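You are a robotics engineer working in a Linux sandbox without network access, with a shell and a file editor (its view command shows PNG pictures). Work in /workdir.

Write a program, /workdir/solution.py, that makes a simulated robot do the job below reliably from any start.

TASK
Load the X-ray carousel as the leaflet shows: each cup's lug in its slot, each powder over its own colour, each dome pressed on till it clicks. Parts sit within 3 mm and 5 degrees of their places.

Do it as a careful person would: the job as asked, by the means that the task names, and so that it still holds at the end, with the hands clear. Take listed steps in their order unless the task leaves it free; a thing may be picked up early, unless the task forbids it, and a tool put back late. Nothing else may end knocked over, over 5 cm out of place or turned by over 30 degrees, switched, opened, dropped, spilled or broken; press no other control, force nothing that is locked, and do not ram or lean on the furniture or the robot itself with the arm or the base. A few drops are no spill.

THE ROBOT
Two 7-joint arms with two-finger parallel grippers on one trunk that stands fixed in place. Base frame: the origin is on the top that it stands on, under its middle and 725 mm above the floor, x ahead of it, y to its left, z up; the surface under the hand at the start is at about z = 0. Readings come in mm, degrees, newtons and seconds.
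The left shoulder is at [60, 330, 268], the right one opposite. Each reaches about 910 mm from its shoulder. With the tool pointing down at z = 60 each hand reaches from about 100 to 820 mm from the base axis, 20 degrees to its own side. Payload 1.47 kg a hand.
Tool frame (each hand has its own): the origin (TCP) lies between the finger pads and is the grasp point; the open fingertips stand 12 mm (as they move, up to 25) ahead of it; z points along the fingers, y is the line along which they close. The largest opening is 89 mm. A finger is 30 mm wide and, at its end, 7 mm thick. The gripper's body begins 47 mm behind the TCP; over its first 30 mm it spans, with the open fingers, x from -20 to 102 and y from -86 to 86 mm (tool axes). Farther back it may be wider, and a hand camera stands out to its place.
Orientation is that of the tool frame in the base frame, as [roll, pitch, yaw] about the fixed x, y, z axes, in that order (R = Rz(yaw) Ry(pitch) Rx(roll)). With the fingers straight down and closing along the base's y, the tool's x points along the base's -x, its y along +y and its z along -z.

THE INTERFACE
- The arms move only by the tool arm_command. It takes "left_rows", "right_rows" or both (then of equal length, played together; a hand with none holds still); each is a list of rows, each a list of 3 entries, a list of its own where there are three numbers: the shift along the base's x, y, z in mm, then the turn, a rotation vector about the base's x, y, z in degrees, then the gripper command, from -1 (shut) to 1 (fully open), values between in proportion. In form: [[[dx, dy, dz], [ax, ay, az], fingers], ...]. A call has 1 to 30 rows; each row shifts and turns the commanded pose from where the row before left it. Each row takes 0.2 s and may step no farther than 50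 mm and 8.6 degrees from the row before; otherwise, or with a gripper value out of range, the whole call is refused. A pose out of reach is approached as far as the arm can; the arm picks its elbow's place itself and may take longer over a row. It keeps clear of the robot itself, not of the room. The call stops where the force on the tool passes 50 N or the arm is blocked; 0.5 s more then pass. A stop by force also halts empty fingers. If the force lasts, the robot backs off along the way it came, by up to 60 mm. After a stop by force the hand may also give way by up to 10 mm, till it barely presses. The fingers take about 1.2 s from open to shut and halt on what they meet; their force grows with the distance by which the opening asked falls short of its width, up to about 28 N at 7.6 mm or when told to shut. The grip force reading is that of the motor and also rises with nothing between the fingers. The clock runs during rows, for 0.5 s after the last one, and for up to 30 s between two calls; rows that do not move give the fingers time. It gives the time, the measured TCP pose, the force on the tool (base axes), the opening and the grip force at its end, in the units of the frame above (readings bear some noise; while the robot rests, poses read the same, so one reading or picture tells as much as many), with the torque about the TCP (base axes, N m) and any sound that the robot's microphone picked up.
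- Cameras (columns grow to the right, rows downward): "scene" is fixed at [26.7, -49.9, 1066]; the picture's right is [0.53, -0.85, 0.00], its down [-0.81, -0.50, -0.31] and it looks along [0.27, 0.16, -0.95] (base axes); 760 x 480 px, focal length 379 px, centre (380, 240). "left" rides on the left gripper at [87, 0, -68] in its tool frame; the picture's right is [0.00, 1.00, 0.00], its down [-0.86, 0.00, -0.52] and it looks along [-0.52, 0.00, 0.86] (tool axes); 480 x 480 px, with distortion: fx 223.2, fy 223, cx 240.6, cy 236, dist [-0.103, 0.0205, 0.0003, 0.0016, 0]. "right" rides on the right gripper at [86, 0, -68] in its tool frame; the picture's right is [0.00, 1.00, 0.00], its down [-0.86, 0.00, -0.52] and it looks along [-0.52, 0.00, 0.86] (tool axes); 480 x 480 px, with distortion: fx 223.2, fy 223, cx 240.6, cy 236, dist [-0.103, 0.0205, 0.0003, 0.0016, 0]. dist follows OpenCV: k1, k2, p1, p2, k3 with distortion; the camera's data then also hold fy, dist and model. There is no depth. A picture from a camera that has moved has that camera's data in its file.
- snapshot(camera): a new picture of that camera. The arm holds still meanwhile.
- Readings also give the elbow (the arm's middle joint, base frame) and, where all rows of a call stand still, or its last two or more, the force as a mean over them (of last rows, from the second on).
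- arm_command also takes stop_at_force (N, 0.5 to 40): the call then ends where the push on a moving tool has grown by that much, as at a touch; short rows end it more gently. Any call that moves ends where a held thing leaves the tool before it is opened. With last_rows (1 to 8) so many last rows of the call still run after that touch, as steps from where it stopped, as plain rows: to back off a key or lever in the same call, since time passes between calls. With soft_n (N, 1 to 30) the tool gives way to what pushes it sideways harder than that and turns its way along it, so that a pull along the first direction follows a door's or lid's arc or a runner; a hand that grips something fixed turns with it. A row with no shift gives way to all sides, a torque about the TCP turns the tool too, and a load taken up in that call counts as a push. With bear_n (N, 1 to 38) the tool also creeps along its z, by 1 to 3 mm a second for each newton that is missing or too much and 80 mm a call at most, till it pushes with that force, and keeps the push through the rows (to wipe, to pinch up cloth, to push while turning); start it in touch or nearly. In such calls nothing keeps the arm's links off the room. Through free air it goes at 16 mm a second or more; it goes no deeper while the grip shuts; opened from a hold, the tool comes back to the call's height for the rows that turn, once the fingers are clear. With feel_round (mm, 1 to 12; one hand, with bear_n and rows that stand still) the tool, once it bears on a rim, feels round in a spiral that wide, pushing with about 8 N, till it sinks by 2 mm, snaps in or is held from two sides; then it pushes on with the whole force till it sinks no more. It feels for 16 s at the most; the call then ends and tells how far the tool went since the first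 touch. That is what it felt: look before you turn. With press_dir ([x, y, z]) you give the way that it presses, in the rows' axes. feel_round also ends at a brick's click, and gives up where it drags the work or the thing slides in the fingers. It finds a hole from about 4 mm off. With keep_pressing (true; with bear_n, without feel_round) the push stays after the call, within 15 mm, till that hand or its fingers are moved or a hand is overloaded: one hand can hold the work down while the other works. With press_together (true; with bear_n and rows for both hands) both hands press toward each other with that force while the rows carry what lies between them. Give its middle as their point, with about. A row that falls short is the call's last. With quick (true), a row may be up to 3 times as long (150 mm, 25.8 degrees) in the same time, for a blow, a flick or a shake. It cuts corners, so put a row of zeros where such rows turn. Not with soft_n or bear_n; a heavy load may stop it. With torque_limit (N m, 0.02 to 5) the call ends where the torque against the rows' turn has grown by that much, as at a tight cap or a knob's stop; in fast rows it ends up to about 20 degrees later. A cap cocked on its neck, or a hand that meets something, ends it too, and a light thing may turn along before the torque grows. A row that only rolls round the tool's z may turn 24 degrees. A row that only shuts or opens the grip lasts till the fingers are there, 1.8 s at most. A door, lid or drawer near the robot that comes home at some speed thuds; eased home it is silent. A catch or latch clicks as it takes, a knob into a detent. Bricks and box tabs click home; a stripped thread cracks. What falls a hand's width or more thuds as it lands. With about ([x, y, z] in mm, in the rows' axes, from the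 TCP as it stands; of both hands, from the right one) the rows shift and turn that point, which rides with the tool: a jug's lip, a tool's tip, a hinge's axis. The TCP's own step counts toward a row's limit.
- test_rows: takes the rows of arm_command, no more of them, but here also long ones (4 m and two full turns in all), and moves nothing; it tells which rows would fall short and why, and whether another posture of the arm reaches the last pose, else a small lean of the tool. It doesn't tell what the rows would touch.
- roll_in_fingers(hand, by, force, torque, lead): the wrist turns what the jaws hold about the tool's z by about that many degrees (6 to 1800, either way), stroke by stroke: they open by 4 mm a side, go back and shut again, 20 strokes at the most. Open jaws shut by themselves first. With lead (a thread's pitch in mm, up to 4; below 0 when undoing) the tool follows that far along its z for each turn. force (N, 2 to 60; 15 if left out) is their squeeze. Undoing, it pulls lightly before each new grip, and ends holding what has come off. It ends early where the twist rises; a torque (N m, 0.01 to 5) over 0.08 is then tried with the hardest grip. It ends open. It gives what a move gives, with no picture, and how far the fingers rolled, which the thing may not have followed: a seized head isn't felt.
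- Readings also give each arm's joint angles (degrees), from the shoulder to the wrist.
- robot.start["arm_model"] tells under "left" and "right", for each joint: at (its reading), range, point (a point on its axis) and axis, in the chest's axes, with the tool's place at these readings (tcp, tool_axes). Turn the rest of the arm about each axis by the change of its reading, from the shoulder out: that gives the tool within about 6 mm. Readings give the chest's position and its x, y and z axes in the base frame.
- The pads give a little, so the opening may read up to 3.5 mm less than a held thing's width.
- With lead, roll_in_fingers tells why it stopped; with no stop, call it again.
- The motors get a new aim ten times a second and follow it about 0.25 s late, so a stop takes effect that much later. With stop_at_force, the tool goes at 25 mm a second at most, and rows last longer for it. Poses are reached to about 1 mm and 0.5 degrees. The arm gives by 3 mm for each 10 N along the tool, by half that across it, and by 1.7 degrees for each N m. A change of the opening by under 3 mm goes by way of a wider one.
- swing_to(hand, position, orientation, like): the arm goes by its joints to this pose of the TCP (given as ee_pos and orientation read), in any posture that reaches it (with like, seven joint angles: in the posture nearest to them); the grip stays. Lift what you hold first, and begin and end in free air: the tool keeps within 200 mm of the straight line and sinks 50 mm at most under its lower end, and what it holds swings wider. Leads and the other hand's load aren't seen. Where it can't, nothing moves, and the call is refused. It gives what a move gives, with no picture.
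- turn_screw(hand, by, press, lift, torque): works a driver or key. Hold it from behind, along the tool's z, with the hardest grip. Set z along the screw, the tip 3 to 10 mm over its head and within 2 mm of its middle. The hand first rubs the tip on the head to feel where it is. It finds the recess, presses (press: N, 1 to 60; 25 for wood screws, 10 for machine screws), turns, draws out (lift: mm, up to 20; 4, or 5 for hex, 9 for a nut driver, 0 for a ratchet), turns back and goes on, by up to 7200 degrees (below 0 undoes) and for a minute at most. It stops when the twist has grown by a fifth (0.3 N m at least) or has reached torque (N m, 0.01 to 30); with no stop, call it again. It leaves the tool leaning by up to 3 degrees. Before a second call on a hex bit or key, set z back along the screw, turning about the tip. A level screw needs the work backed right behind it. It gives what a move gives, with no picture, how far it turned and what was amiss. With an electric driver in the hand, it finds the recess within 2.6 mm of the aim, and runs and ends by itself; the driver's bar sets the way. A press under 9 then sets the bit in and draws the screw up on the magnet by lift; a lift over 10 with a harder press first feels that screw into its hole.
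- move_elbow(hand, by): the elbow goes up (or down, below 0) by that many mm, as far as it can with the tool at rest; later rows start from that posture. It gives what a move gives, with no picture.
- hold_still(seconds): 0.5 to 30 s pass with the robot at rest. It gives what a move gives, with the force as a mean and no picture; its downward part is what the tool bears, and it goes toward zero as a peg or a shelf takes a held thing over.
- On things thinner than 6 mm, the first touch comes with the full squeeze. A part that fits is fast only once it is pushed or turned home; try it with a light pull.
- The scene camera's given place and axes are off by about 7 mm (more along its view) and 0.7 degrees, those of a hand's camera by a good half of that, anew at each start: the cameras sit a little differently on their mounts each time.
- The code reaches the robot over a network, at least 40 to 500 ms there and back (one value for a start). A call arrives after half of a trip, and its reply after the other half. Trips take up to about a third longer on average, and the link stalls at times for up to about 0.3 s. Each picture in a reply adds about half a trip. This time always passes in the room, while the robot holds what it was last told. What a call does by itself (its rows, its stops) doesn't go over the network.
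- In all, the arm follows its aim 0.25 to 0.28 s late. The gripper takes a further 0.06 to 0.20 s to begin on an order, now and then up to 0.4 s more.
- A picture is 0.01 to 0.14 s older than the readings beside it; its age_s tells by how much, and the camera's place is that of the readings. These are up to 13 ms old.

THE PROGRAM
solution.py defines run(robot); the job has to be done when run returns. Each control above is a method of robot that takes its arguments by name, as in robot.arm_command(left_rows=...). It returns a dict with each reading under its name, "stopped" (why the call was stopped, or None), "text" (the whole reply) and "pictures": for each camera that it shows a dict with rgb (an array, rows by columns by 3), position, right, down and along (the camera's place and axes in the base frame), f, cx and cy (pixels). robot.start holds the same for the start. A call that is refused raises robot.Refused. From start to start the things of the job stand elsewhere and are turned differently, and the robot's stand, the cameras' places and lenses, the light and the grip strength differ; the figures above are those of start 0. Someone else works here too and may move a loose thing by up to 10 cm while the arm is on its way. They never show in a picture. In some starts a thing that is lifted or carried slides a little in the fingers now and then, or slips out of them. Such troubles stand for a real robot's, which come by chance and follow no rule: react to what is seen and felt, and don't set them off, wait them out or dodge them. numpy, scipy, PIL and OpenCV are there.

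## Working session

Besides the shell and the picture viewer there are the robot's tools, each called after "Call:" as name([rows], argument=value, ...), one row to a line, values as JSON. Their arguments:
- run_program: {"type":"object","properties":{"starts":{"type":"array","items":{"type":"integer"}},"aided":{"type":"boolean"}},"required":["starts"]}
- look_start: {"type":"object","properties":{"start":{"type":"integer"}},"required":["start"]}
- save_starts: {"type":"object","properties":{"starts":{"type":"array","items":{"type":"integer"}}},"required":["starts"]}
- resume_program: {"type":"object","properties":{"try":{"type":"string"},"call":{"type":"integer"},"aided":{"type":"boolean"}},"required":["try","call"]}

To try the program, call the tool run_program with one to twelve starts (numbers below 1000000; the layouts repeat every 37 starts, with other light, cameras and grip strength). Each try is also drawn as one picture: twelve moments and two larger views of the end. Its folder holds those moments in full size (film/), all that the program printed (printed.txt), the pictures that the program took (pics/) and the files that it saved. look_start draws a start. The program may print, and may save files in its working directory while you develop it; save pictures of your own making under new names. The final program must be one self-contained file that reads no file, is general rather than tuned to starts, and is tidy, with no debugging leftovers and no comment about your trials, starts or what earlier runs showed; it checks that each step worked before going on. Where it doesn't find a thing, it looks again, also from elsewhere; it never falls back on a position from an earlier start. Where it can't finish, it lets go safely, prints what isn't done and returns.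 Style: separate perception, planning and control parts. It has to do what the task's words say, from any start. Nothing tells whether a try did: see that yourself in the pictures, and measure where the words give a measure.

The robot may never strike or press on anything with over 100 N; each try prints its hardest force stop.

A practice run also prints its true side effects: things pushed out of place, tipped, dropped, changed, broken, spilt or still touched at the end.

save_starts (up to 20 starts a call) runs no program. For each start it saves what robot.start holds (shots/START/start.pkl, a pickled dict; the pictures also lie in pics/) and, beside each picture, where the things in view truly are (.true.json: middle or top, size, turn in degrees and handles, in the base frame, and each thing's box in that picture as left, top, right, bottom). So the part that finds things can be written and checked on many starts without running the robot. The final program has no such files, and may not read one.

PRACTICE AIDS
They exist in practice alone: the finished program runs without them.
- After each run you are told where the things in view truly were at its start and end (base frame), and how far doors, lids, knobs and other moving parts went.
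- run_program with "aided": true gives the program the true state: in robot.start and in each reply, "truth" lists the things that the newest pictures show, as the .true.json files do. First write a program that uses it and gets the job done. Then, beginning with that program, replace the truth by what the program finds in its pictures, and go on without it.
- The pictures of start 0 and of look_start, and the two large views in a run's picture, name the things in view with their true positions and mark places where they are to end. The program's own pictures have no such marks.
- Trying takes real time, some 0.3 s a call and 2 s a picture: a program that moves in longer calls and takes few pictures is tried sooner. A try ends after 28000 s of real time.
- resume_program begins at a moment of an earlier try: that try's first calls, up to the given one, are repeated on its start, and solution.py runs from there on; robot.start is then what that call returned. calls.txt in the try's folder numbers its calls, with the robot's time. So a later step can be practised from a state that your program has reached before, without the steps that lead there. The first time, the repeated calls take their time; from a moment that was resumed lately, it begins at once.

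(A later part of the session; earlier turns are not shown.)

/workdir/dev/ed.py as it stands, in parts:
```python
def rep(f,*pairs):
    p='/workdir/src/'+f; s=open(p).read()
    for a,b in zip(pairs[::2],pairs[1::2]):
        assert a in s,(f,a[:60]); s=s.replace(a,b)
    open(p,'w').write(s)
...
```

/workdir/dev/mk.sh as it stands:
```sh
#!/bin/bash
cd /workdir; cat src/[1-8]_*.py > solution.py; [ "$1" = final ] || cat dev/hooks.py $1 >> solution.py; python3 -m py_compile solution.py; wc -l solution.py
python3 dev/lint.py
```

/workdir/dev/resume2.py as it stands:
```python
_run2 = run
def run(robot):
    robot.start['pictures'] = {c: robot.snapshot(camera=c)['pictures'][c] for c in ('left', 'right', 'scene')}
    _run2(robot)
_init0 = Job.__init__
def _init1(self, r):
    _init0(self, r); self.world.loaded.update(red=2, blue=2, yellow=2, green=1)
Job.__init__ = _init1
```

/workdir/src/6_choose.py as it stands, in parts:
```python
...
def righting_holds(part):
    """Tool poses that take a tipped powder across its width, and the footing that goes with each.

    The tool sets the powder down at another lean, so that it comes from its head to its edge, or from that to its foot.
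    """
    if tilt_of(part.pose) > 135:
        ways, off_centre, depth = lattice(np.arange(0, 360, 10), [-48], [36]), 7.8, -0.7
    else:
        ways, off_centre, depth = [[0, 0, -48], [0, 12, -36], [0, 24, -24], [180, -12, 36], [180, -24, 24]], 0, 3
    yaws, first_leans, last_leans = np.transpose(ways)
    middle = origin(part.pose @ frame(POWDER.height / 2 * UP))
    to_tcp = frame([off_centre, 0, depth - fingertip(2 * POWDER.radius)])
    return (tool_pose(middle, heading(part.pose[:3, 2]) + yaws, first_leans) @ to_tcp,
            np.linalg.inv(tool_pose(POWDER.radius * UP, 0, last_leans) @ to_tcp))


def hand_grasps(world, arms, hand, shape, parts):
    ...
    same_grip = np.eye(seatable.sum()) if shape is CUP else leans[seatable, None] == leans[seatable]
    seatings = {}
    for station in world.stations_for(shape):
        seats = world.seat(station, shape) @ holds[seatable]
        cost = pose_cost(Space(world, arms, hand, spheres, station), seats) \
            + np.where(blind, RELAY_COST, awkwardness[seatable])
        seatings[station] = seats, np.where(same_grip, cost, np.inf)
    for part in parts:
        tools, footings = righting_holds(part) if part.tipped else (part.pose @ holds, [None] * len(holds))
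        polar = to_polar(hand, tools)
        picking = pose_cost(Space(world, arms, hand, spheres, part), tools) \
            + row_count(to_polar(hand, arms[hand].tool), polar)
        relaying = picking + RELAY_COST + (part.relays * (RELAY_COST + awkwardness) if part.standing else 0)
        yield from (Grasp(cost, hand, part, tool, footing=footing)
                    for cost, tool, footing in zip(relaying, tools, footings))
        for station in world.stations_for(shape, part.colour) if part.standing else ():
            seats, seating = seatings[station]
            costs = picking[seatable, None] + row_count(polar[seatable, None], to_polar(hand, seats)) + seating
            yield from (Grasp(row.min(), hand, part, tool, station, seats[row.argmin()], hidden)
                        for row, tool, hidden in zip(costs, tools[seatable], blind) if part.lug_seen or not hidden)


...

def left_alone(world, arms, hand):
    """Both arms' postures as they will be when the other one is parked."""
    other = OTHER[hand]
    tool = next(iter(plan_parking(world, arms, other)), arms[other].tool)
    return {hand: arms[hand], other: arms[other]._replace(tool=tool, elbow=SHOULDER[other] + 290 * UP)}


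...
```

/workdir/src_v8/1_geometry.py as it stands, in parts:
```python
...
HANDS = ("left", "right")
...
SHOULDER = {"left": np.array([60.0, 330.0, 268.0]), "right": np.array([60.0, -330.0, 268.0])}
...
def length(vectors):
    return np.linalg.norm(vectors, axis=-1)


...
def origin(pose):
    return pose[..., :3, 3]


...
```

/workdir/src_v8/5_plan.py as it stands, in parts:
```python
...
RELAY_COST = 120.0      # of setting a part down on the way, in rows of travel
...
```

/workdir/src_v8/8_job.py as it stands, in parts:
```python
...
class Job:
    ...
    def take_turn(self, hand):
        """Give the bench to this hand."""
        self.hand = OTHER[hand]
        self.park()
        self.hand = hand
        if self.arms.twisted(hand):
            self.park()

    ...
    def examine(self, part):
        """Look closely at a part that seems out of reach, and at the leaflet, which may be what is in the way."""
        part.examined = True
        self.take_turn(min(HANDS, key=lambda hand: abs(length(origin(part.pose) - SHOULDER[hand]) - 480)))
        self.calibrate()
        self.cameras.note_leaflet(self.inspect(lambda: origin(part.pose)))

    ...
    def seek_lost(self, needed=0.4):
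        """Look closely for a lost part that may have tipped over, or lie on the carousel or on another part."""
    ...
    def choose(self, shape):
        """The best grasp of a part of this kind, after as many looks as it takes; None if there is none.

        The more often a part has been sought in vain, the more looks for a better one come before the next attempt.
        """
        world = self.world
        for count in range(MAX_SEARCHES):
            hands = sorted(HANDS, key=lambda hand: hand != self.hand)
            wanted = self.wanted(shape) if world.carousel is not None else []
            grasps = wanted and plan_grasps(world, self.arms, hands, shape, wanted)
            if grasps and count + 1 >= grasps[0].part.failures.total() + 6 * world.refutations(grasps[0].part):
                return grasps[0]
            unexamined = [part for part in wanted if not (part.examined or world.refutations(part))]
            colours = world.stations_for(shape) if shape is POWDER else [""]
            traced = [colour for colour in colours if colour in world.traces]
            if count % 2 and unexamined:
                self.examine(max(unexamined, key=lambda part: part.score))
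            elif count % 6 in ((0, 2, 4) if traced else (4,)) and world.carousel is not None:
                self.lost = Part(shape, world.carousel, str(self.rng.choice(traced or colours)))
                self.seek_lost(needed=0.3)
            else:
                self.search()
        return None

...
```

Call:
resume_program(try="048_start451", call=192, aided=true)

```text
start 451: the program ran to its end; ended at 356 s after 3 calls; force stops 0; side effects: none; picture: runs/049_start451/film.png
truly, at the start (base frame, mm): sample carousel middle [368.0, -162.0, 19.0], turned -143.0 degrees; sample cup middle [486.0, -306.0, 11.0], turned -135.0 degrees; blue powder sample middle [633.0, -213.0, 7.0], turned 151.0 degrees; sample cup middle [218.0, -250.0, 11.0], turned -14.0 degrees; red powder sample middle [619.0, -395.0, 7.0], turned -79.0 degrees; sample cup middle [251.0, -34.0, 11.0], turned 15.0 degrees; green powder sample middle [223.0, -341.0, 7.0], turned -63.0 degrees; sample cup middle [129.0, -91.0, 11.0], turned 8.0 degrees; yellow powder sample middle [489.0, -572.0, 7.0], turned 127.0 degrees; sample dome middle [37.0, 102.0, 12.0], turned 94.0 degrees; sample dome middle [170.0, -6.0, 12.0], turned 108.0 degrees; sample dome middle [438.0, -385.0, 12.0], turned 84.0 degrees; sample dome middle [676.0, -462.0, 12.0], turned 60.0 degrees; leaflet middle [508.0, 85.0, 133.0], turned -47.0 degrees
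truly, at the end (base frame, mm): sample carousel middle [368.0, -162.0, 19.0], turned -143.0 degrees; sample cup middle [361.0, -219.0, 23.0], turned -98.0 degrees; blue powder sample middle [421.0, -169.0, 36.0], turned 167.0 degrees; sample cup middle [312.0, -155.0, 23.0], turned 172.0 degrees; red powder sample middle [361.0, -216.0, 36.0], turned -77.0 degrees; sample cup middle [376.0, -107.0, 23.0], turned 81.0 degrees; green powder sample middle [244.0, -346.0, 15.0], turned -143.0 degrees; sample cup middle [425.0, -169.0, 23.0], turned -8.0 degrees; yellow powder sample middle [376.0, -110.0, 36.0], turned 129.0 degrees; sample dome middle [37.0, 102.0, 12.0], turned 94.0 degrees; sample dome middle [170.0, -6.0, 12.0], turned 108.0 degrees; sample dome middle [438.0, -385.0, 12.0], turned 84.0 degrees; sample dome middle [676.0, -462.0, 12.0], turned 60.0 degrees; leaflet middle [508.0, 85.0, 133.0], turned -47.0 degrees; box of nitrile gloves middle [297.0, 410.0, 33.0], turned -41.0 degrees
Not done: the dome at red, the dome at blue, the dome at yellow, the powder at green, the dome at green.
CRASH ~~~~^^^^^^^^^^^^^^^^^^^^^^^^^^^^^^^^^^^^^
  File "solution.py", line 1852, in inspect
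    arms.set_opening(hand, FULL_GAP)
    ~~~~~~~~~~~~~~~~^^^^^^^^^^^^^^^^
  File "solution.py", line 1703, in set_opening
    if opening != self.openings[hand]:
                  ~~~~~~~~~~~~~^^^^^^
KeyError: None
```

```bash
cd /workdir/dev; cat > x.py <<'E'
from ed import *
rep('8_job.py',"self.take_turn(min(HANDS, key=lambda hand: abs(length(origin(part.pose) - SHOULDER[hand]) - 480)))","self.take_turn(handiest(origin(part.pose)))",
'''                self.seek_lost(needed=0.3)
''','''                self.take_turn(handiest(world.traces.get(self.lost.colour, origin(world.carousel))))
                self.seek_lost(needed=0.3)
''')
rep('6_choose.py','''def left_alone(''','''def handiest(point):
    """The hand that has this point nearest to the middle of its reach."""
    return min(HANDS, key=lambda hand: abs(length(point - SHOULDER[hand]) - 480))


def left_alone(''')
E
python3 x.py; cd ..; dev/mk.sh dev/resume2.py
```

```text
2300 solution.py
long lines: []
```

Call:
resume_program(try="048_start451", call=192, aided=true)

```text
start 451: the program ran to its end; ended at 791 s after 233 calls; force stops 0; side effects: none; picture: runs/050_start451/film.png
truly, at the start (base frame, mm): sample carousel middle [368.0, -162.0, 19.0], turned -143.0 degrees; sample cup middle [486.0, -306.0, 11.0], turned -135.0 degrees; blue powder sample middle [633.0, -213.0, 7.0], turned 151.0 degrees; sample cup middle [218.0, -250.0, 11.0], turned -14.0 degrees; red powder sample middle [619.0, -395.0, 7.0], turned -79.0 degrees; sample cup middle [251.0, -34.0, 11.0], turned 15.0 degrees; green powder sample middle [223.0, -341.0, 7.0], turned -63.0 degrees; sample cup middle [129.0, -91.0, 11.0], turned 8.0 degrees; yellow powder sample middle [489.0, -572.0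, 7.0], turned 127.0 degrees; sample dome middle [37.0, 102.0, 12.0], turned 94.0 degrees; sample dome middle [170.0, -6.0, 12.0], turned 108.0 degrees; sample dome middle [438.0, -385.0, 12.0], turned 84.0 degrees; sample dome middle [676.0, -462.0, 12.0], turned 60.0 degrees; leaflet middle [508.0, 85.0, 133.0], turned -47.0 degrees
truly, at the end (base frame, mm): sample carousel middle [368.0, -162.0, 19.0], turned -143.0 degrees; sample cup middle [361.0, -219.0, 23.0], turned -98.0 degrees; blue powder sample middle [421.0, -169.0, 36.0], turned 167.0 degrees; sample cup middle [312.0, -155.0, 23.0], turned 172.0 degrees; red powder sample middle [361.0, -216.0, 36.0], turned -77.0 degrees; sample cup middle [376.0, -107.0, 23.0], turned 81.0 degrees; green powder sample middle [244.0, -346.0, 15.0], turned -143.0 degrees; sample cup middle [425.0, -169.0, 23.0], turned -8.0 degrees; yellow powder sample middle [376.0, -110.0, 36.0], turned 129.0 degrees; sample dome middle [37.0, 102.0, 12.0], turned 94.0 degrees; sample dome middle [170.0, -6.0, 12.0], turned 108.0 degrees; sample dome middle [438.0, -385.0, 12.0], turned 84.0 degrees; sample dome middle [676.0, -462.0, 12.0], turned 60.0 degrees; box of nitrile gloves middle [297.0, 410.0, 33.0], turned -41.0 degrees; leaflet middle [508.0, 85.0, 133.0], turned -47.0 degrees
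Stopping: not every powder could be put in its place.
Not done: the dome at red, the dome at blue, the dome at yellow, the powder at green, the dome at green.
```

```bash
cd /workdir; grep -v "^   #" runs/050_start451/log.txt | grep -v "^calibrate\|^search" | cut -c1-190 | head -24; echo ...;  grep -v "^   #" runs/048_start451/log.txt | grep -B2 -A9 "held thing left" | cut -c1-190
```

```text
  survey -> [444.2  47.2   0. ] yaw -48.0 tilt 0.0d[173,-6]e21s8 d[41,102]e22s7 d[438,-384]e23s9 c[248,-347]e21s4 d[684,-439]e33s9
seek_lost right
  calibrate -> [ 79.4   0.6 -61.7] [ 368.  -162.4    0. ] yaw -97.4 tilt 0.0
FALLEN 3 green [ 243.  -345.7   15. ] yaw 129.0 tilt 90.0 90 True [([244.0, -346.0, 15.0], 90)]
examine right
  calibrate -> [ 79.4   0.6 -61.7] [ 366.8 -161.9    0. ] yaw -97.4 tilt 0.0
seek_lost right
  calibrate -> [ 79.4   0.6 -61.7] [ 367.1 -162.2    0. ] yaw -97.3 tilt 0.0
FALLEN 3 green [ 243.3 -345.7   15. ] yaw 126.0 tilt 90.0 90 True [([244.0, -346.0, 15.0], 90)]
examine right
  calibrate -> [ 79.4   0.6 -61.7] [ 366.7 -162.     0. ] yaw -97.5 tilt 0.0
seek_lost right
  calibrate -> [ 79.4   0.6 -61.7] [ 367.1 -162.2    0. ] yaw -97.4 tilt 0.0
FALLEN 3 green [ 243.3 -345.9   15. ] yaw 127.0 tilt 90.0 90 True [([244.0, -346.0, 15.0], 90)]
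examine right
  calibrate -> [ 79.4   0.6 -61.7] [ 366.7 -162.1    0. ] yaw -97.5 tilt 0.0
seek_lost right
  calibrate -> [ 79.4   0.6 -61.7] [ 367.4 -162.2    0. ] yaw -97.4 tilt 0.0
FALLEN 3 green [ 243.2 -346.    15. ] yaw 127.0 tilt 90.0 90 True [([244.0, -346.0, 15.0], 90)]
examine right
  calibrate -> [ 79.4   0.6 -61.7] [ 367.1 -162.4    0. ] yaw -97.5 tilt 0.0
seek_lost right
  calibrate -> [ 79.4   0.6 -61.7] [ 366.9 -162.5    0. ] yaw -97.4 tilt 0.0
FALLEN 3 green [ 243.1 -345.9   15. ] yaw 126.0 tilt 90.0 90 True [([244.0, -346.0, 15.0], 90)]
...
  reach_for -> green cost 52 [ 223.  -340.7    0. ] yaw 0.0 tilt 0.0 tool [162.6  -3.8  33.9   3.8  12. ] | TRUE green powder sample err [-0.   0.3  0. ] yaw -63.0 tilt 0
  pick -> [8.38, 0.0, 33.18] pitch -12.1 spin 0.1
SETBACK in travel stopped in row 1 (right hand): the held thing left the tool
recover right
seek_lost right
calibrate right
  calibrate -> [ 79.2   1.2 -61.8] [ 367.8 -162.6    0. ] yaw -97.6 tilt 0.0
FALLEN 1 green [ 243.2 -345.7   15. ] yaw 126.0 tilt 90.0 90 True [([244.0, -346.0, 15.0], 90)]
FALLEN 3 green [ 243.4 -345.7   15. ] yaw 127.0 tilt 90.0 90 True [([244.0, -346.0, 15.0], 90)]
Traceback (most recent call last):
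  File "solution.py", line 2279, in run
    try: _run(spy)
```

```bash
cd /workdir/dev; cat > x.py <<'E'
from ed import *
rep('6_choose.py',
'''    """Tool poses that take a tipped powder across its width, and the footing that goes with each.

    The tool sets the powder down at another lean, so that it comes from its head to its edge, or from that to its foot.
''','''    """Tool poses that take a tipped powder across its width, with the footing and the extra cost of each.

    The tool sets the powder down at another lean, so that it comes from its head to its edge, or from that to its foot.
    Where there is no room for that, it first moves the powder as it is.
''',
'''        ways, off_centre, depth = [[0, 0, -48], [0, 12, -36], [0, 24, -24], [180, -12, 36], [180, -24, 24]], 0, 3
''','''        ways, off_centre, depth = [[0, 0, -48], [0, 12, -36], [0, 24, -24], [180, -12, 36], [180, -24, 24]], 0, 3
        ways += [[yaw, lean, lean] for yaw in (0, 180) for lean in range(-36, 37, 12)]
''',
'''last_leans) @ to_tcp))
''','''last_leans) @ to_tcp),
            RELAY_COST * (first_leans == last_leans))
''',
'''        tools, footings = righting_holds(part) if part.tipped else (part.pose @ holds, [None] * len(holds))
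''','''        tools, footings, extra = righting_holds(part) if part.tipped else (
            part.pose @ holds, [None] * len(holds), part.relays * part.standing * (RELAY_COST + awkwardness))
''',
'''        relaying = picking + RELAY_COST + (part.relays * (RELAY_COST + awkwardness) if part.standing else 0)
''','',
"zip(relaying, tools, footings)","zip(picking + RELAY_COST + extra, tools, footings)")
E
python3 x.py; cd ..; dev/mk.sh dev/resume2.py
```

```text
2303 solution.py
long lines: []
```

Call:
resume_program(try="048_start451", call=192, aided=true)

```text
start 451: the program ran to its end; ended at 736 s after 214 calls; force stops 0; side effects: none; picture: runs/051_start451/film.png
truly, at the start (base frame, mm): sample carousel middle [368.0, -162.0, 19.0], turned -143.0 degrees; sample cup middle [486.0, -306.0, 11.0], turned -135.0 degrees; blue powder sample middle [633.0, -213.0, 7.0], turned 151.0 degrees; sample cup middle [218.0, -250.0, 11.0], turned -14.0 degrees; red powder sample middle [619.0, -395.0, 7.0], turned -79.0 degrees; sample cup middle [251.0, -34.0, 11.0], turned 15.0 degrees; green powder sample middle [223.0, -341.0, 7.0], turned -63.0 degrees; sample cup middle [129.0, -91.0, 11.0], turned 8.0 degrees; yellow powder sample middle [489.0, -572.0, 7.0], turned 127.0 degrees; sample dome middle [37.0, 102.0, 12.0], turned 94.0 degrees; sample dome middle [170.0, -6.0, 12.0], turned 108.0 degrees; sample dome middle [438.0, -385.0, 12.0], turned 84.0 degrees; sample dome middle [676.0, -462.0, 12.0], turned 60.0 degrees; leaflet middle [508.0, 85.0, 133.0], turned -47.0 degrees
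truly, at the end (base frame, mm): sample carousel middle [368.0, -162.0, 19.0], turned -143.0 degrees; sample cup middle [361.0, -219.0, 23.0], turned -98.0 degrees; blue powder sample middle [421.0, -169.0, 36.0], turned 167.0 degrees; sample cup middle [312.0, -154.0, 23.0], turned 173.0 degrees; red powder sample middle [362.0, -216.0, 36.0], turned -78.0 degrees; sample cup middle [376.0, -107.0, 23.0], turned 81.0 degrees; green powder sample middle [316.0, -155.0, 36.0], turned -67.0 degrees; sample cup middle [424.0, -170.0, 23.0], turned -8.0 degrees; yellow powder sample middle [376.0, -110.0, 36.0], turned 128.0 degrees; sample dome middle [375.0, -110.0, 40.0], turned 96.0 degrees; sample dome middle [316.0, -155.0, 40.0], turned 111.0 degrees; sample dome middle [361.0, -215.0, 40.0], turned 93.0 degrees; sample dome middle [421.0, -169.0, 40.0], turned 62.0 degrees; box of nitrile gloves middle [297.0, 410.0, 33.0], turned -41.0 degrees; leaflet middle [508.0, 85.0, 133.0], turned -47.0 degrees
Setback: the dome no longer sits well in the fingers.
Setback: the dome no longer sits well in the fingers.
The carousel is loaded.
```

```bash
cd /workdir; grep -v "^   #" runs/051_start451/log.txt | grep -B3 "no longer sits" | cut -c1-170; dev/mk.sh; rm -rf src_v8; cp -r src src_v8
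```

```text
  reach_for -> red cost 10 [ 437.8 -384.8    0. ] yaw 0.0 tilt 0.0 tool [381.7  -8.3  25.7 -51.7  -0. ] | TRUE sample dome err [-0.2  0.2  0. ] yaw 84.0 tilt 0
  pick -> [-0.96, 0.0, 25.5] pitch 0.0 spin -60.0
  check_grip -> False [-0.97, -0.0, 20.97] pitch 0.0 spin -60.0| TRUE sample dome err [-0.1  0.2 -0.4] yaw 98.0 tilt 0
SETBACK in seat the dome no longer sits well in the fingers
--
  reach_for -> yellow cost 53 [ 36.8 101.9   0. ] yaw 0.0 tilt 0.0 tool [432.5  93.1  25.7 -33.1  -0. ] | TRUE sample dome err [-0.2 -0.1  0. ] yaw 94.0 tilt 0
  pick -> [-0.01, 0.0, 25.7] pitch 0.1 spin 59.9
  check_grip -> False [0.02, 0.02, 21.18] pitch 0.1 spin 59.9| TRUE sample dome err [ 0.6 -0.3  0.6] yaw 86.0 tilt 0
SETBACK in seat the dome no longer sits well in the fingers
2295 solution.py
long lines: []
```

Call:
run_program(starts=[453,454,455,456,457,458,459,460,461,462,463,464], aided=true)

```text
start 453: the program ran to its end; ended at 528 s after 301 calls; force stops 0; side effects: none; picture: runs/052_start453/film.png
truly, at the start (base frame, mm): sample carousel middle [285.0, -201.0, 19.0], turned 130.0 degrees; sample cup middle [436.0, -108.0, 11.0], turned 122.0 degrees; blue powder sample middle [450.0, -250.0, 7.0], turned 90.0 degrees; sample cup middle [270.0, 44.0, 11.0], turned -39.0 degrees; red powder sample middle [715.0, -493.0, 7.0], turned 7.0 degrees; sample cup middle [46.0, -217.0, 11.0], turned 179.0 degrees; green powder sample middle [584.0, -487.0, 7.0], turned 76.0 degrees; yellow powder sample middle [449.0, -548.0, 7.0], turned -52.0 degrees; sample dome middle [103.0, 217.0, 12.0], turned 159.0 degrees; sample dome middle [331.0, -403.0, 12.0], turned 161.0 degrees; sample dome middle [518.0, -340.0, 12.0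], turned -122.0 degrees; leaflet middle [616.0, -27.0, 133.0], turned -46.0 degrees
truly, at the end (base frame, mm): sample carousel middle [285.0, -201.0, 19.0], turned 130.0 degrees; sample cup middle [290.0, -145.0, 23.0], turned 87.0 degrees; blue powder sample middle [281.0, -254.0, 36.0], turned 85.0 degrees; sample cup middle [281.0, -258.0, 23.0], turned -94.0 degrees; red powder sample middle [232.0, -198.0, 36.0], turned 12.0 degrees; sample cup middle [228.0, -197.0, 23.0], turned 176.0 degrees; green powder sample middle [289.0, -148.0, 36.0], turned 81.0 degrees; sample cup middle [342.0, -206.0, 23.0], turned -4.0 degrees; yellow powder sample middle [338.0, -206.0, 36.0], turned -57.0 degrees; sample dome middle [290.0, -149.0, 40.0], turned -57.0 degrees; sample dome middle [232.0, -197.0, 40.0], turned -147.0 degrees; sample dome middle [281.0, -254.0, 40.0], turned 176.0 degrees; sample dome middle [338.0, -206.0, 40.0], turned -127.0 degrees; box of nitrile gloves middle [297.0, 410.0, 33.0], turned -41.0 degrees; leaflet middle [616.0, -27.0, 133.0], turned -46.0 degrees
Setback: a cup is not where it was seen.
Setback: the left hand has no free way.
The carousel is loaded.

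start 454: the program ran to its end; ended at 486 s after 278 calls; force stops 0; side effects: none; picture: runs/052_start454/film.png
truly, at the start (base frame, mm): sample carousel middle [276.0, 217.0, 19.0], turned -112.0 degrees; sample cup middle [135.0, 422.0, 11.0], turned -83.0 degrees; blue powder sample middle [284.0, -55.0, 7.0], turned 35.0 degrees; sample cup middle [246.0, 411.0, 11.0], turned 110.0 degrees; red powder sample middle [353.0, 10.0, 7.0], turned -94.0 degrees; sample cup middle [421.0, 662.0, 11.0], turned 93.0 degrees; green powder sample middle [101.0, 118.0, 7.0], turned 35.0 degrees; sample cup middle [404.0, 391.0, 11.0], turned 179.0 degrees; yellow powder sample middle [480.0, -103.0, 7.0], turned 93.0 degrees; sample dome middle [235.0, 722.0, 12.0], turned 63.0 degrees; sample dome middle [239.0, 516.0, 12.0], turned 90.0 degrees; sample dome middle [317.0, -189.0, 12.0], turned 5.0 degrees; sample dome middle [205.0, -125.0, 12.0], turned 67.0 degrees; leaflet middle [623.0, 229.0, 133.0], turned -73.0 degrees
truly, at the end (base frame, mm): sample carousel middle [278.0, 214.0, 19.0], turned -115.0 degrees; sample cup middle [297.0, 160.0, 23.0], turned -70.0 degrees; blue powder sample middle [328.0, 232.0, 36.0], turned 46.0 degrees; sample cup middle [258.0, 266.0, 23.0], turned 110.0 degrees; red powder sample middle [296.0, 164.0, 36.0], turned -93.0 degrees; sample cup middle [331.0, 234.0, 23.0], turned 21.0 degrees; green powder sample middle [228.0, 195.0, 36.0], turned 36.0 degrees; sample cup middle [224.0, 193.0, 23.0], turned -160.0 degrees; yellow powder sample middle [259.0, 262.0, 36.0], turned 113.0 degrees; sample dome middle [228.0, 195.0, 40.0], turned 83.0 degrees; sample dome middle [327.0, 232.0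, 40.0], turned 91.0 degrees; sample dome middle [296.0, 164.0, 40.0], turned 5.0 degrees; sample dome middle [259.0, 263.0, 40.0], turned 17.0 degrees
Setback: a cup is not where it was seen.
Setback: a cup is not where it was seen.
The carousel is loaded.

start 455: the program ran to its end; ended at 534 s after 290 calls; force stops 0; side effects: none; picture: runs/052_start455/film.png
truly, at the start (base frame, mm): sample carousel middle [232.0, 122.0, 19.0], turned 4.0 degrees; sample cup middle [69.0, 213.0, 11.0], turned -175.0 degrees; blue powder sample middle [372.0, 157.0, 7.0], turned 70.0 degrees; sample cup middle [339.0, 360.0, 11.0], turned 84.0 degrees; red powder sample middle [371.0, 75.0, 7.0], turned 147.0 degrees; sample cup middle [244.0, 328.0, 11.0], turned -132.0 degrees; green powder sample middle [203.0, -162.0, 7.0], turned 81.0 degrees; yellow powder sample middle [194.0, -79.0, 7.0], turned 129.0 degrees; sample dome middle [430.0, 478.0, 12.0], turned -173.0 degrees; sample dome middle [351.0, 627.0, 12.0], turned 104.0 degrees; sample dome middle [147.0, -239.0, 12.0], turned -127.0 degrees; sample dome middle [323.0, -296.0, 12.0], turned -130.0 degrees; leaflet middle [573.0, 53.0, 133.0], turned -99.0 degrees; box of nitrile gloves middle [650.0, 630.0, 33.0], turned -86.0 degrees
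truly, at the end (base frame, mm): sample carousel middle [232.0, 122.0, 19.0], turned 4.0 degrees; sample cup middle [275.0, 85.0, 23.0], turned -40.0 degrees; blue powder sample middle [192.0, 158.0, 36.0], turned 69.0 degrees; sample cup middle [269.0, 165.0, 23.0], turned 49.0 degrees; red powder sample middle [267.0, 162.0, 36.0], turned 146.0 degrees; sample cup middle [195.0, 79.0, 23.0], turned -131.0 degrees; green powder sample middle [272.0, 87.0, 36.0], turned 91.0 degrees; sample cup middle [189.0, 160.0, 23.0], turned 140.0 degrees; yellow powder sample middle [198.0, 82.0, 36.0], turned 123.0 degrees; sample dome middle [267.0, 162.0, 40.0], turned 167.0 degrees; sample dome middle [272.0, 87.0, 40.0], turned 104.0 degrees; sample dome middle [192.0, 157.0, 40.0], turned -168.0 degrees; sample dome middle [198.0, 82.0, 40.0], turned -103.0 degrees
Setback: the left hand did not get hold of the yellow powder.
Setback: a dome is not where it was seen.
The carousel is loaded.

start 456: the program ran to its end; ended at 494 s after 292 calls; force stops 0; side effects: none; picture: runs/052_start456/film.png
truly, at the start (base frame, mm): sample carousel middle [389.0, -178.0, 19.0], turned -53.0 degrees; sample cup middle [325.0, 67.0, 11.0], turned 107.0 degrees; blue powder sample middle [594.0, -431.0, 7.0], turned 11.0 degrees; sample cup middle [215.0, -67.0, 11.0], turned -159.0 degrees; red powder sample middle [571.0, -286.0, 7.0], turned 105.0 degrees; sample cup middle [260.0, -360.0, 11.0], turned -103.0 degrees; green powder sample middle [242.0, -441.0, 7.0], turned -161.0 degrees; sample cup middle [53.0, 178.0, 11.0], turned 57.0 degrees; yellow powder sample middle [416.0, -428.0, 7.0], turned 63.0 degrees; sample dome middle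 [173.0, -179.0, 12.0], turned -130.0 degrees; sample dome middle [108.0, -48.0, 12.0], turned -19.0 degrees; sample dome middle [460.0, -329.0, 12.0], turned -148.0 degrees; sample dome middle [626.0, -599.0, 12.0], turned -178.0 degrees; leaflet middle [631.0, -21.0, 133.0], turned -43.0 degrees
truly, at the end (base frame, mm): sample carousel middle [389.0, -178.0, 19.0], turned -53.0 degrees; sample cup middle [397.0, -122.0, 23.0], turned 82.0 degrees; blue powder sample middle [396.0, -126.0, 36.0], turned 13.0 degrees; sample cup middle [333.0, -171.0, 23.0], turned 173.0 degrees; red powder sample middle [442.0, -186.0, 36.0], turned 107.0 degrees; sample cup middle [382.0, -235.0, 23.0], turned -99.0 degrees; green powder sample middle [382.0, -231.0, 36.0], turned -158.0 degrees; sample cup middle [446.0, -186.0, 23.0], turned -8.0 degrees; yellow powder sample middle [337.0, -171.0, 36.0], turned 66.0 degrees; sample dome middle [337.0, -171.0, 40.0], turned -137.0 degrees; sample dome middle [396.0, -126.0, 40.0], turned -36.0 degrees; sample dome middle [442.0, -186.0, 40.0], turned -146.0 degrees; sample dome middle [382.0, -231.0, 40.0], turned -155.0 degrees; box of nitrile gloves middle [297.0, 410.0, 33.0], turned -41.0 degrees; leaflet middle [631.0, -21.0, 133.0], turned -43.0 degrees
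Setback: the left hand did not get hold of the cup.
Setback: stopped in row 5 (left hand): the held thing left the tool.
Setback: stopped in row 8 (right hand): the held thing left the tool.
The carousel is loaded.

start 457: the program ran to its end; ended at 484 s after 295 calls; force stops 0; side effects: none; picture: runs/052_start457/film.png
truly, at the start (base frame, mm): sample carousel middle [234.0, 124.0, 19.0], turned 76.0 degrees; sample cup middle [247.0, 407.0, 11.0], turned -91.0 degrees; blue powder sample middle [318.0, 266.0, 7.0], turned -116.0 degrees; sample cup middle [417.0, 788.0, 11.0], turned 177.0 degrees; red powder sample middle [484.0, 86.0, 7.0], turned 5.0 degrees; sample cup middle [435.0, 650.0, 11.0], turned 91.0 degrees; green powder sample middle [426.0, 104.0, 7.0], turned -102.0 degrees; sample cup middle [352.0, 574.0, 11.0], turned -30.0 degrees; yellow powder sample middle [316.0, -24.0, 7.0], turned 8.0 degrees; sample dome middle [100.0, 559.0, 12.0], turned 92.0 degrees; sample dome middle [330.0, 485.0, 12.0], turned -93.0 degrees; sample dome middle [149.0, -42.0, 12.0], turned 110.0 degrees; sample dome middle [228.0, -107.0, 12.0], turned 118.0 degrees; leaflet middle [629.0, 319.0, 133.0], turned -86.0 degrees
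truly, at the end (base frame, mm): sample carousel middle [235.0, 124.0, 19.0], turned 75.0 degrees; sample cup middle [263.0, 75.0, 23.0], turned -60.0 degrees; blue powder sample middle [190.0, 98.0, 36.0], turned -127.0 degrees; sample cup middle [206.0, 173.0, 23.0], turned 121.0 degrees; red powder sample middle [208.0, 169.0, 36.0], turned 5.0 degrees; sample cup middle [284.0, 154.0, 23.0], turned 30.0 degrees; green powder sample middle [280.0, 152.0, 36.0], turned -112.0 degrees; sample cup middle [186.0, 96.0, 23.0], turned -150.0 degrees; yellow powder sample middle [261.0, 78.0, 36.0], turned -3.0 degrees; sample dome middle [208.0, 170.0, 40.0], turned 82.0 degrees; sample dome middle [280.0, 152.0, 40.0], turned -103.0 degrees; sample dome middle [190.0, 98.0, 40.0], turned 139.0 degrees; sample dome middle [261.0, 78.0, 40.0], turned 117.0 degrees
Setback: stopped in row 8 (left hand): the held thing left the tool.
Setback: stopped in row 8 (left hand): the held thing left the tool.
The carousel is loaded.

start 458: the program ran to its end; ended at 526 s after 264 calls; force stops 0; side effects: none; picture: runs/052_start458/film.png
truly, at the start (base frame, mm): sample carousel middle [239.0, 121.0, 19.0], turned -129.0 degrees; sample cup middle [439.0, 342.0, 11.0], turned 143.0 degrees; blue powder sample middle [410.0, 111.0, 7.0], turned -143.0 degrees; sample cup middle [348.0, 350.0, 11.0], turned -36.0 degrees; red powder sample middle [153.0, -50.0, 7.0], turned 24.0 degrees; sample cup middle [240.0, 298.0, 11.0], turned 117.0 degrees; green powder sample middle [317.0, -69.0, 7.0], turned 1.0 degrees; sample cup middle [403.0, 502.0, 11.0], turned 170.0 degrees; yellow powder sample middle [467.0, -183.0, 7.0], turned -176.0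 degrees; sample dome middle [192.0, 530.0, 12.0], turned 47.0 degrees; sample dome middle [306.0, 502.0, 12.0], turned 64.0 degrees; sample dome middle [83.0, -214.0, 12.0], turned 151.0 degrees; leaflet middle [605.0, 185.0, 133.0], turned -89.0 degrees
truly, at the end (base frame, mm): sample carousel middle [239.0, 121.0, 19.0], turned -129.0 degrees; sample cup middle [233.0, 178.0, 23.0], turned 95.0 degrees; blue powder sample middle [292.0, 127.0, 36.0], turned -138.0 degrees; sample cup middle [296.0, 127.0, 23.0], turned 5.0 degrees; red powder sample middle [245.0, 69.0, 36.0], turned 19.0 degrees; sample cup middle [182.0, 116.0, 23.0], turned -174.0 degrees; green powder sample middle [187.0, 116.0, 36.0], turned 7.0 degrees; sample cup middle [245.0, 65.0, 23.0], turned -85.0 degrees; yellow powder sample middle [234.0, 174.0, 36.0], turned -171.0 degrees; sample dome middle [186.0, 116.0, 40.0], turned 43.0 degrees; sample dome middle [234.0, 174.0, 40.0], turned 59.0 degrees; sample dome middle [292.0, 126.0, 40.0], turned 173.0 degrees; sample dome middle [245.0, 69.0, 40.0], turned 127.0 degrees
The carousel is loaded.

start 459: the program ran to its end; ended at 365 s after 235 calls; force stops 0; side effects: none; picture: runs/052_start459/film.png
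truly, at the start (base frame, mm): sample carousel middle [315.0, 200.0, 19.0], turned -90.0 degrees; sample cup middle [443.0, 564.0, 11.0], turned 107.0 degrees; blue powder sample middle [443.0, 375.0, 7.0], turned -16.0 degrees; sample cup middle [298.0, 370.0, 11.0], turned 88.0 degrees; red powder sample middle [367.0, 37.0, 7.0], turned -38.0 degrees; sample cup middle [453.0, 220.0, 11.0], turned 5.0 degrees; green powder sample middle [355.0, -56.0, 7.0], turned -151.0 degrees; sample cup middle [412.0, 449.0, 11.0], turned -102.0 degrees; yellow powder sample middle [91.0, -150.0, 7.0], turned 32.0 degrees; sample dome middle [170.0, 475.0, 12.0], turned -37.0 degrees; sample dome middle [316.0, 572.0, 12.0], turned 10.0 degrees; sample dome middle [186.0, 3.0, 12.0], turned -127.0 degrees; sample dome middle [251.0, -100.0, 12.0], turned -35.0 degrees; leaflet middle [627.0, 188.0, 133.0], turned -101.0 degrees
truly, at the end (base frame, mm): sample carousel middle [315.0, 200.0, 19.0], turned -90.0 degrees; sample cup middle [275.0, 241.0, 23.0], turned 135.0 degrees; blue powder sample middle [353.0, 237.0, 36.0], turned -30.0 degrees; sample cup middle [356.0, 240.0, 23.0], turned 45.0 degrees; red powder sample middle [352.0, 163.0, 36.0], turned -42.0 degrees; sample cup middle [355.0, 160.0, 23.0], turned -44.0 degrees; green powder sample middle [276.0, 162.0, 36.0], turned -154.0 degrees; sample cup middle [274.0, 160.0, 23.0], turned -133.0 degrees; yellow powder sample middle [278.0, 238.0, 36.0], turned 48.0 degrees; sample dome middle [278.0, 238.0, 40.0], turned -52.0 degrees; sample dome middle [353.0, 238.0, 40.0], turned 24.0 degrees; sample dome middle [277.0, 162.0, 40.0], turned -132.0 degrees; sample dome middle [352.0, 163.0, 40.0],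 turned -30.0 degrees
The carousel is loaded.

start 460: the program ran to its end; ended at 483 s after 253 calls; force stops 0; side effects: none; picture: runs/052_start460/film.png
truly, at the start (base frame, mm): sample carousel middle [293.0, 131.0, 19.0], turned -135.0 degrees; sample cup middle [378.0, 263.0, 11.0], turned 130.0 degrees; blue powder sample middle [320.0, -14.0, 7.0], turned 50.0 degrees; sample cup middle [371.0, 403.0, 11.0], turned -27.0 degrees; red powder sample middle [136.0, 46.0, 7.0], turned -42.0 degrees; sample cup middle [162.0, 289.0, 11.0], turned -125.0 degrees; sample cup middle [414.0, 200.0, 11.0], turned -40.0 degrees; yellow powder sample middle [3.0, -171.0, 7.0], turned -36.0 degrees; sample dome middle [616.0, 438.0, 12.0], turned 128.0 degrees; sample dome middle [553.0, 351.0, 12.0], turned 171.0 degrees; sample dome middle [215.0, -29.0, 12.0], turned -124.0 degrees; sample dome middle [74.0, -56.0, 12.0], turned -163.0 degrees; leaflet middle [549.0, 7.0, 133.0], turned -133.0 degrees
truly, at the end (base frame, mm): sample carousel middle [293.0, 131.0, 19.0], turned -135.0 degrees; sample cup middle [293.0, 188.0, 23.0], turned 90.0 degrees; blue powder sample middle [346.0, 131.0, 36.0], turned 60.0 degrees; sample cup middle [294.0, 74.0, 23.0], turned -91.0 degrees; red powder sample middle [294.0, 78.0, 36.0], turned -52.0 degrees; sample cup middle [236.0, 131.0, 23.0], turned -179.0 degrees; green powder sample middle [240.0, 132.0, 36.0], turned -149.0 degrees; sample cup middle [350.0, 131.0, 23.0], turned -1.0 degrees; yellow powder sample middle [293.0, 184.0, 36.0], turned -56.0 degrees; sample dome middle [293.0, 184.0, 40.0], turned 118.0 degrees; sample dome middle [346.0, 131.0, 40.0], turned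 -179.0 degrees; sample dome middle [294.0, 78.0, 40.0], turned -125.0 degrees; sample dome middle [240.0, 132.0, 40.0], turned -163.0 degrees; leaflet middle [549.0, 7.0, 133.0], turned -133.0 degrees
Setback: a cup is not where it was seen.
The carousel is loaded.

start 461: the program ran to its end; ended at 476 s after 307 calls; force stops 0; side effects: none; picture: runs/052_start461/film.png
truly, at the start (base frame, mm): sample carousel middle [196.0, 66.0, 19.0], turned 149.0 degrees; sample cup middle [141.0, -132.0, 11.0], turned -106.0 degrees; blue powder sample middle [277.0, -248.0, 7.0], turned 175.0 degrees; sample cup middle [198.0, 342.0, 11.0], turned -1.0 degrees; red powder sample middle [178.0, -402.0, 7.0], turned -104.0 degrees; sample cup middle [322.0, 373.0, 11.0], turned -83.0 degrees; green powder sample middle [425.0, -160.0, 7.0], turned -88.0 degrees; sample cup middle [258.0, 260.0, 11.0], turned -180.0 degrees; yellow powder sample middle [323.0, -135.0, 7.0], turned 147.0 degrees; sample dome middle [325.0, 448.0, 12.0], turned -139.0 degrees; sample dome middle [373.0, 278.0, 12.0], turned -142.0 degrees; sample dome middle [-5.0, -213.0, 12.0], turned -158.0 degrees; sample dome middle [382.0, -298.0, 12.0], turned 142.0 degrees; leaflet middle [566.0, 92.0, 133.0], turned -97.0 degrees
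truly, at the end (base frame, mm): sample carousel middle [196.0, 66.0, 19.0], turned 150.0 degrees; sample cup middle [141.0, 51.0, 23.0], turned -165.0 degrees; blue powder sample middle [209.0, 15.0, 36.0], turned -170.0 degrees; sample cup middle [182.0, 121.0, 23.0], turned 105.0 degrees; red powder sample middle [145.0, 53.0, 36.0], turned -70.0 degrees; sample cup middle [210.0, 11.0, 23.0], turned -75.0 degrees; green powder sample middle [183.0, 117.0, 36.0], turned -103.0 degrees; sample cup middle [252.0, 81.0, 23.0], turned 16.0 degrees; yellow powder sample middle [248.0, 79.0, 36.0], turned 132.0 degrees; sample dome middle [183.0, 117.0, 40.0], turned -144.0 degrees; sample dome middle [248.0, 80.0, 40.0], turned -137.0 degrees; sample dome middle [145.0, 52.0, 40.0], turned 15.0 degrees; sample dome middle [209.0, 15.0, 40.0], turned 127.0 degrees
Setback: the left hand did not get hold of the cup.
The carousel is loaded.

start 462: the program ran to its end; ended at 519 s after 286 calls; force stops 0; side effects: none; picture: runs/052_start462/film.png
truly, at the start (base frame, mm): sample carousel middle [382.0, 176.0, 19.0], turned 45.0 degrees; sample cup middle [414.0, 513.0, 11.0], turned 180.0 degrees; blue powder sample middle [339.0, 12.0, 7.0], turned 161.0 degrees; sample cup middle [814.0, 334.0, 11.0], turned -134.0 degrees; red powder sample middle [113.0, -51.0, 7.0], turned -67.0 degrees; sample cup middle [572.0, 265.0, 11.0], turned 142.0 degrees; green powder sample middle [288.0, -144.0, 7.0], turned 97.0 degrees; sample cup middle [470.0, 428.0, 11.0], turned 38.0 degrees; yellow powder sample middle [99.0, 106.0, 7.0], turned -18.0 degrees; sample dome middle [645.0, 365.0, 12.0], turned 106.0 degrees; sample dome middle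 [794.0, 499.0, 12.0], turned 63.0 degrees; sample dome middle [19.0, 167.0, 12.0], turned -47.0 degrees; sample dome middle [289.0, 69.0, 12.0], turned -69.0 degrees; leaflet middle [599.0, -4.0, 133.0], turned -129.0 degrees
truly, at the end (base frame, mm): sample carousel middle [447.0, 167.0, 19.0], turned 49.0 degrees; sample cup middle [443.0, 224.0, 23.0], turned 94.0 degrees; blue powder sample middle [395.0, 163.0, 36.0], turned 176.0 degrees; sample cup middle [391.0, 163.0, 23.0], turned -177.0 degrees; red powder sample middle [444.0, 221.0, 36.0], turned -62.0 degrees; sample cup middle [451.0, 111.0, 23.0], turned -86.0 degrees; green powder sample middle [500.0, 171.0, 36.0], turned 111.0 degrees; sample cup middle [504.0, 171.0, 23.0], turned 3.0 degrees; yellow powder sample middle [451.0, 115.0, 36.0], turned -3.0 degrees; sample dome middle [500.0, 171.0, 40.0], turned 110.0 degrees; sample dome middle [444.0, 220.0, 40.0], turned 99.0 degrees; sample dome middle [451.0, 115.0, 40.0], turned -12.0 degrees; sample dome middle [395.0, 163.0, 40.0], turned -63.0 degrees; leaflet middle [599.0, -4.0, 133.0], turned -129.0 degrees
Setback: the views of the carousel do not agree.
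Setback: stopped in row 7 (left hand): the held thing left the tool.
Setback: a yellow powder is not where it was seen.
The carousel is loaded.

start 463: the program ran to its end; ended at 511 s after 276 calls; force stops 0; side effects: none; picture: runs/052_start463/film.png
truly, at the start (base frame, mm): sample carousel middle [331.0, 187.0, 19.0], turned -97.0 degrees; sample cup middle [282.0, 518.0, 11.0], turned 117.0 degrees; blue powder sample middle [429.0, 52.0, 7.0], turned -13.0 degrees; sample cup middle [209.0, 545.0, 11.0], turned -103.0 degrees; red powder sample middle [380.0, -274.0, 7.0], turned 13.0 degrees; sample cup middle [172.0, 685.0, 11.0], turned 115.0 degrees; green powder sample middle [291.0, 51.0, 7.0], turned 1.0 degrees; sample cup middle [337.0, 382.0, 11.0], turned 19.0 degrees; yellow powder sample middle [106.0, -89.0, 7.0], turned 30.0 degrees; sample dome middle [161.0, 264.0, 12.0], turned 171.0 degrees; sample dome middle [384.0, 538.0, 12.0], turned -99.0 degrees; sample dome middle [397.0, -39.0, 12.0], turned -105.0 degrees; sample dome middle [434.0, -161.0, 12.0], turned -99.0 degrees; leaflet middle [594.0, 131.0, 133.0], turned -88.0 degrees; box of nitrile gloves middle [700.0, 680.0, 33.0], turned -86.0 degrees
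truly, at the end (base frame, mm): sample carousel middle [331.0, 187.0, 19.0], turned -97.0 degrees; sample cup middle [296.0, 233.0, 23.0], turned 128.0 degrees; blue powder sample middle [373.0, 219.0, 36.0], turned -6.0 degrees; sample cup middle [286.0, 153.0, 23.0], turned -142.0 degrees; red powder sample middle [364.0, 146.0, 36.0], turned 0.0 degrees; sample cup middle [366.0, 143.0, 23.0], turned -52.0 degrees; green powder sample middle [290.0, 155.0, 36.0], turned 8.0 degrees; sample cup middle [376.0, 221.0, 23.0], turned 38.0 degrees; yellow powder sample middle [298.0, 229.0, 36.0], turned 37.0 degrees; sample dome middle [298.0, 230.0, 40.0], turned 169.0 degrees; sample dome middle [373.0, 219.0, 40.0], turned -92.0 degrees; sample dome middle [364.0, 146.0, 40.0], turned -108.0 degrees; sample dome middle [289.0, 155.0, 40.0], turned -121.0 degrees
Setback: the left hand did not get hold of the cup.
The carousel is loaded.

start 464: the program ran to its end; ended at 546 s after 344 calls; force stops 0; side effects: none; picture: runs/052_start464/film.png
truly, at the start (base frame, mm): sample carousel middle [178.0, 55.0, 19.0], turned -87.0 degrees; sample cup middle [249.0, 283.0, 11.0], turned -155.0 degrees; blue powder sample middle [228.0, -267.0, 7.0], turned 11.0 degrees; sample cup middle [430.0, 455.0, 11.0], turned 6.0 degrees; red powder sample middle [291.0, -104.0, 7.0], turned -102.0 degrees; sample cup middle [253.0, 378.0, 11.0], turned -161.0 degrees; green powder sample middle [145.0, -235.0, 7.0], turned 87.0 degrees; sample cup middle [510.0, 349.0, 11.0], turned 100.0 degrees; yellow powder sample middle [195.0, -152.0, 7.0], turned 145.0 degrees; sample dome middle [333.0, 445.0, 12.0], turned 105.0 degrees; sample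 dome middle [303.0, 192.0, 12.0], turned 65.0 degrees; sample dome middle [268.0, -346.0, 12.0], turned 61.0 degrees; sample dome middle [334.0, -243.0, 12.0], turned 158.0 degrees; leaflet middle [579.0, 48.0, 133.0], turned -86.0 degrees; box of nitrile gloves middle [650.0, 530.0, 33.0], turned -86.0 degrees
truly, at the end (base frame, mm): sample carousel middle [178.0, 54.0, 19.0], turned -87.0 degrees; sample cup middle [140.0, 11.0, 23.0], turned -131.0 degrees; blue powder sample middle [214.0, 93.0, 36.0], turned 29.0 degrees; sample cup middle [221.0, 16.0, 23.0], turned -42.0 degrees; red powder sample middle [218.0, 18.0, 36.0], turned -94.0 degrees; sample cup middle [137.0, 92.0, 23.0], turned 138.0 degrees; green powder sample middle [143.0, 14.0, 36.0], turned 94.0 degrees; sample cup middle [216.0, 96.0, 23.0], turned 49.0 degrees; yellow powder sample middle [139.0, 90.0, 36.0], turned 153.0 degrees; sample dome middle [214.0, 93.0, 40.0], turned 123.0 degrees; sample dome middle [143.0, 14.0, 40.0], turned 64.0 degrees; sample dome middle [139.0, 90.0, 40.0], turned 27.0 degrees; sample dome middle [218.0, 18.0, 40.0], turned 147.0 degrees
Setback: the left hand did not get hold of the cup.
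Setback: stopped in row 5 (left hand): the held thing left the tool.
The carousel is loaded.
```

```bash
cd /workdir && ls && cat dev/mk.sh && wc -l src/*.py && diff -r src src_v8 && echo same
```

```text
__pycache__
dev
m.png
m2.png
m3.png
pics
runs
shots
solution.py
src
src_v1
src_v2
src_v3
src_v4
src_v5
src_v6
src_v7
src_v8
start0
#!/bin/bash
cd /workdir; cat src/[1-8]_*.py > solution.py; [ "$1" = final ] || cat dev/hooks.py $1 >> solution.py; python3 -m py_compile solution.py; wc -l solution.py
python3 dev/lint.py
   246 src/1_geometry.py
   377 src/2_view.py
   265 src/3_find.py
   274 src/4_watch.py
   243 src/5_plan.py
   236 src/6_choose.py
   125 src/7_control.py
   447 src/8_job.py
  2213 total
same
```

```bash
cd /workdir && cat dev/chk.py && ls runs 2>/dev/null | tail -20; ls -d */ | head -50
```

```text
import numpy as np, sys
def check(name, car, cups, pw, domes):
    x,y,yaw=car; worst=0; wa=0
    st={c:yaw+45+90*i for i,c in enumerate('rbyg')}
    P=lambda a,r: np.array([x+r*np.cos(np.radians(a)), y+r*np.sin(np.radians(a))])
    for c,a in st.items():
        k=min(cups,key=lambda u:np.hypot(*(P(a,57)-u[:2]))); wa=max(wa,abs((k[2]-a+180)%360-180))
        worst=max(worst,np.hypot(*(P(a,57)-k[:2])),np.hypot(*(P(a,53)-pw['brgy'.index(c)])),min(np.hypot(*(P(a,53)-d)) for d in domes))
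    print(name, f'worst {worst:.1f} mm, lug {wa:.0f} deg')
def go(text):
    for l in text.strip().split('\n'):
        v=np.array(l.split(),float); check(int(v[0]),v[1:4],v[4:16].reshape(4,3),v[16:24].reshape(4,2),v[24:32].reshape(4,2))
go(sys.stdin.read())
048_start448
048_start449
048_start450
048_start451
048_start452
049_start451
050_start451
051_start451
052_start453
052_start454
052_start455
052_start456
052_start457
052_start458
052_start459
052_start460
052_start461
052_start462
052_start463
052_start464
__pycache__/
dev/
pics/
runs/
shots/
src/
src_v1/
src_v2/
src_v3/
src_v4/
src_v5/
src_v6/
src_v7/
src_v8/
start0/
```

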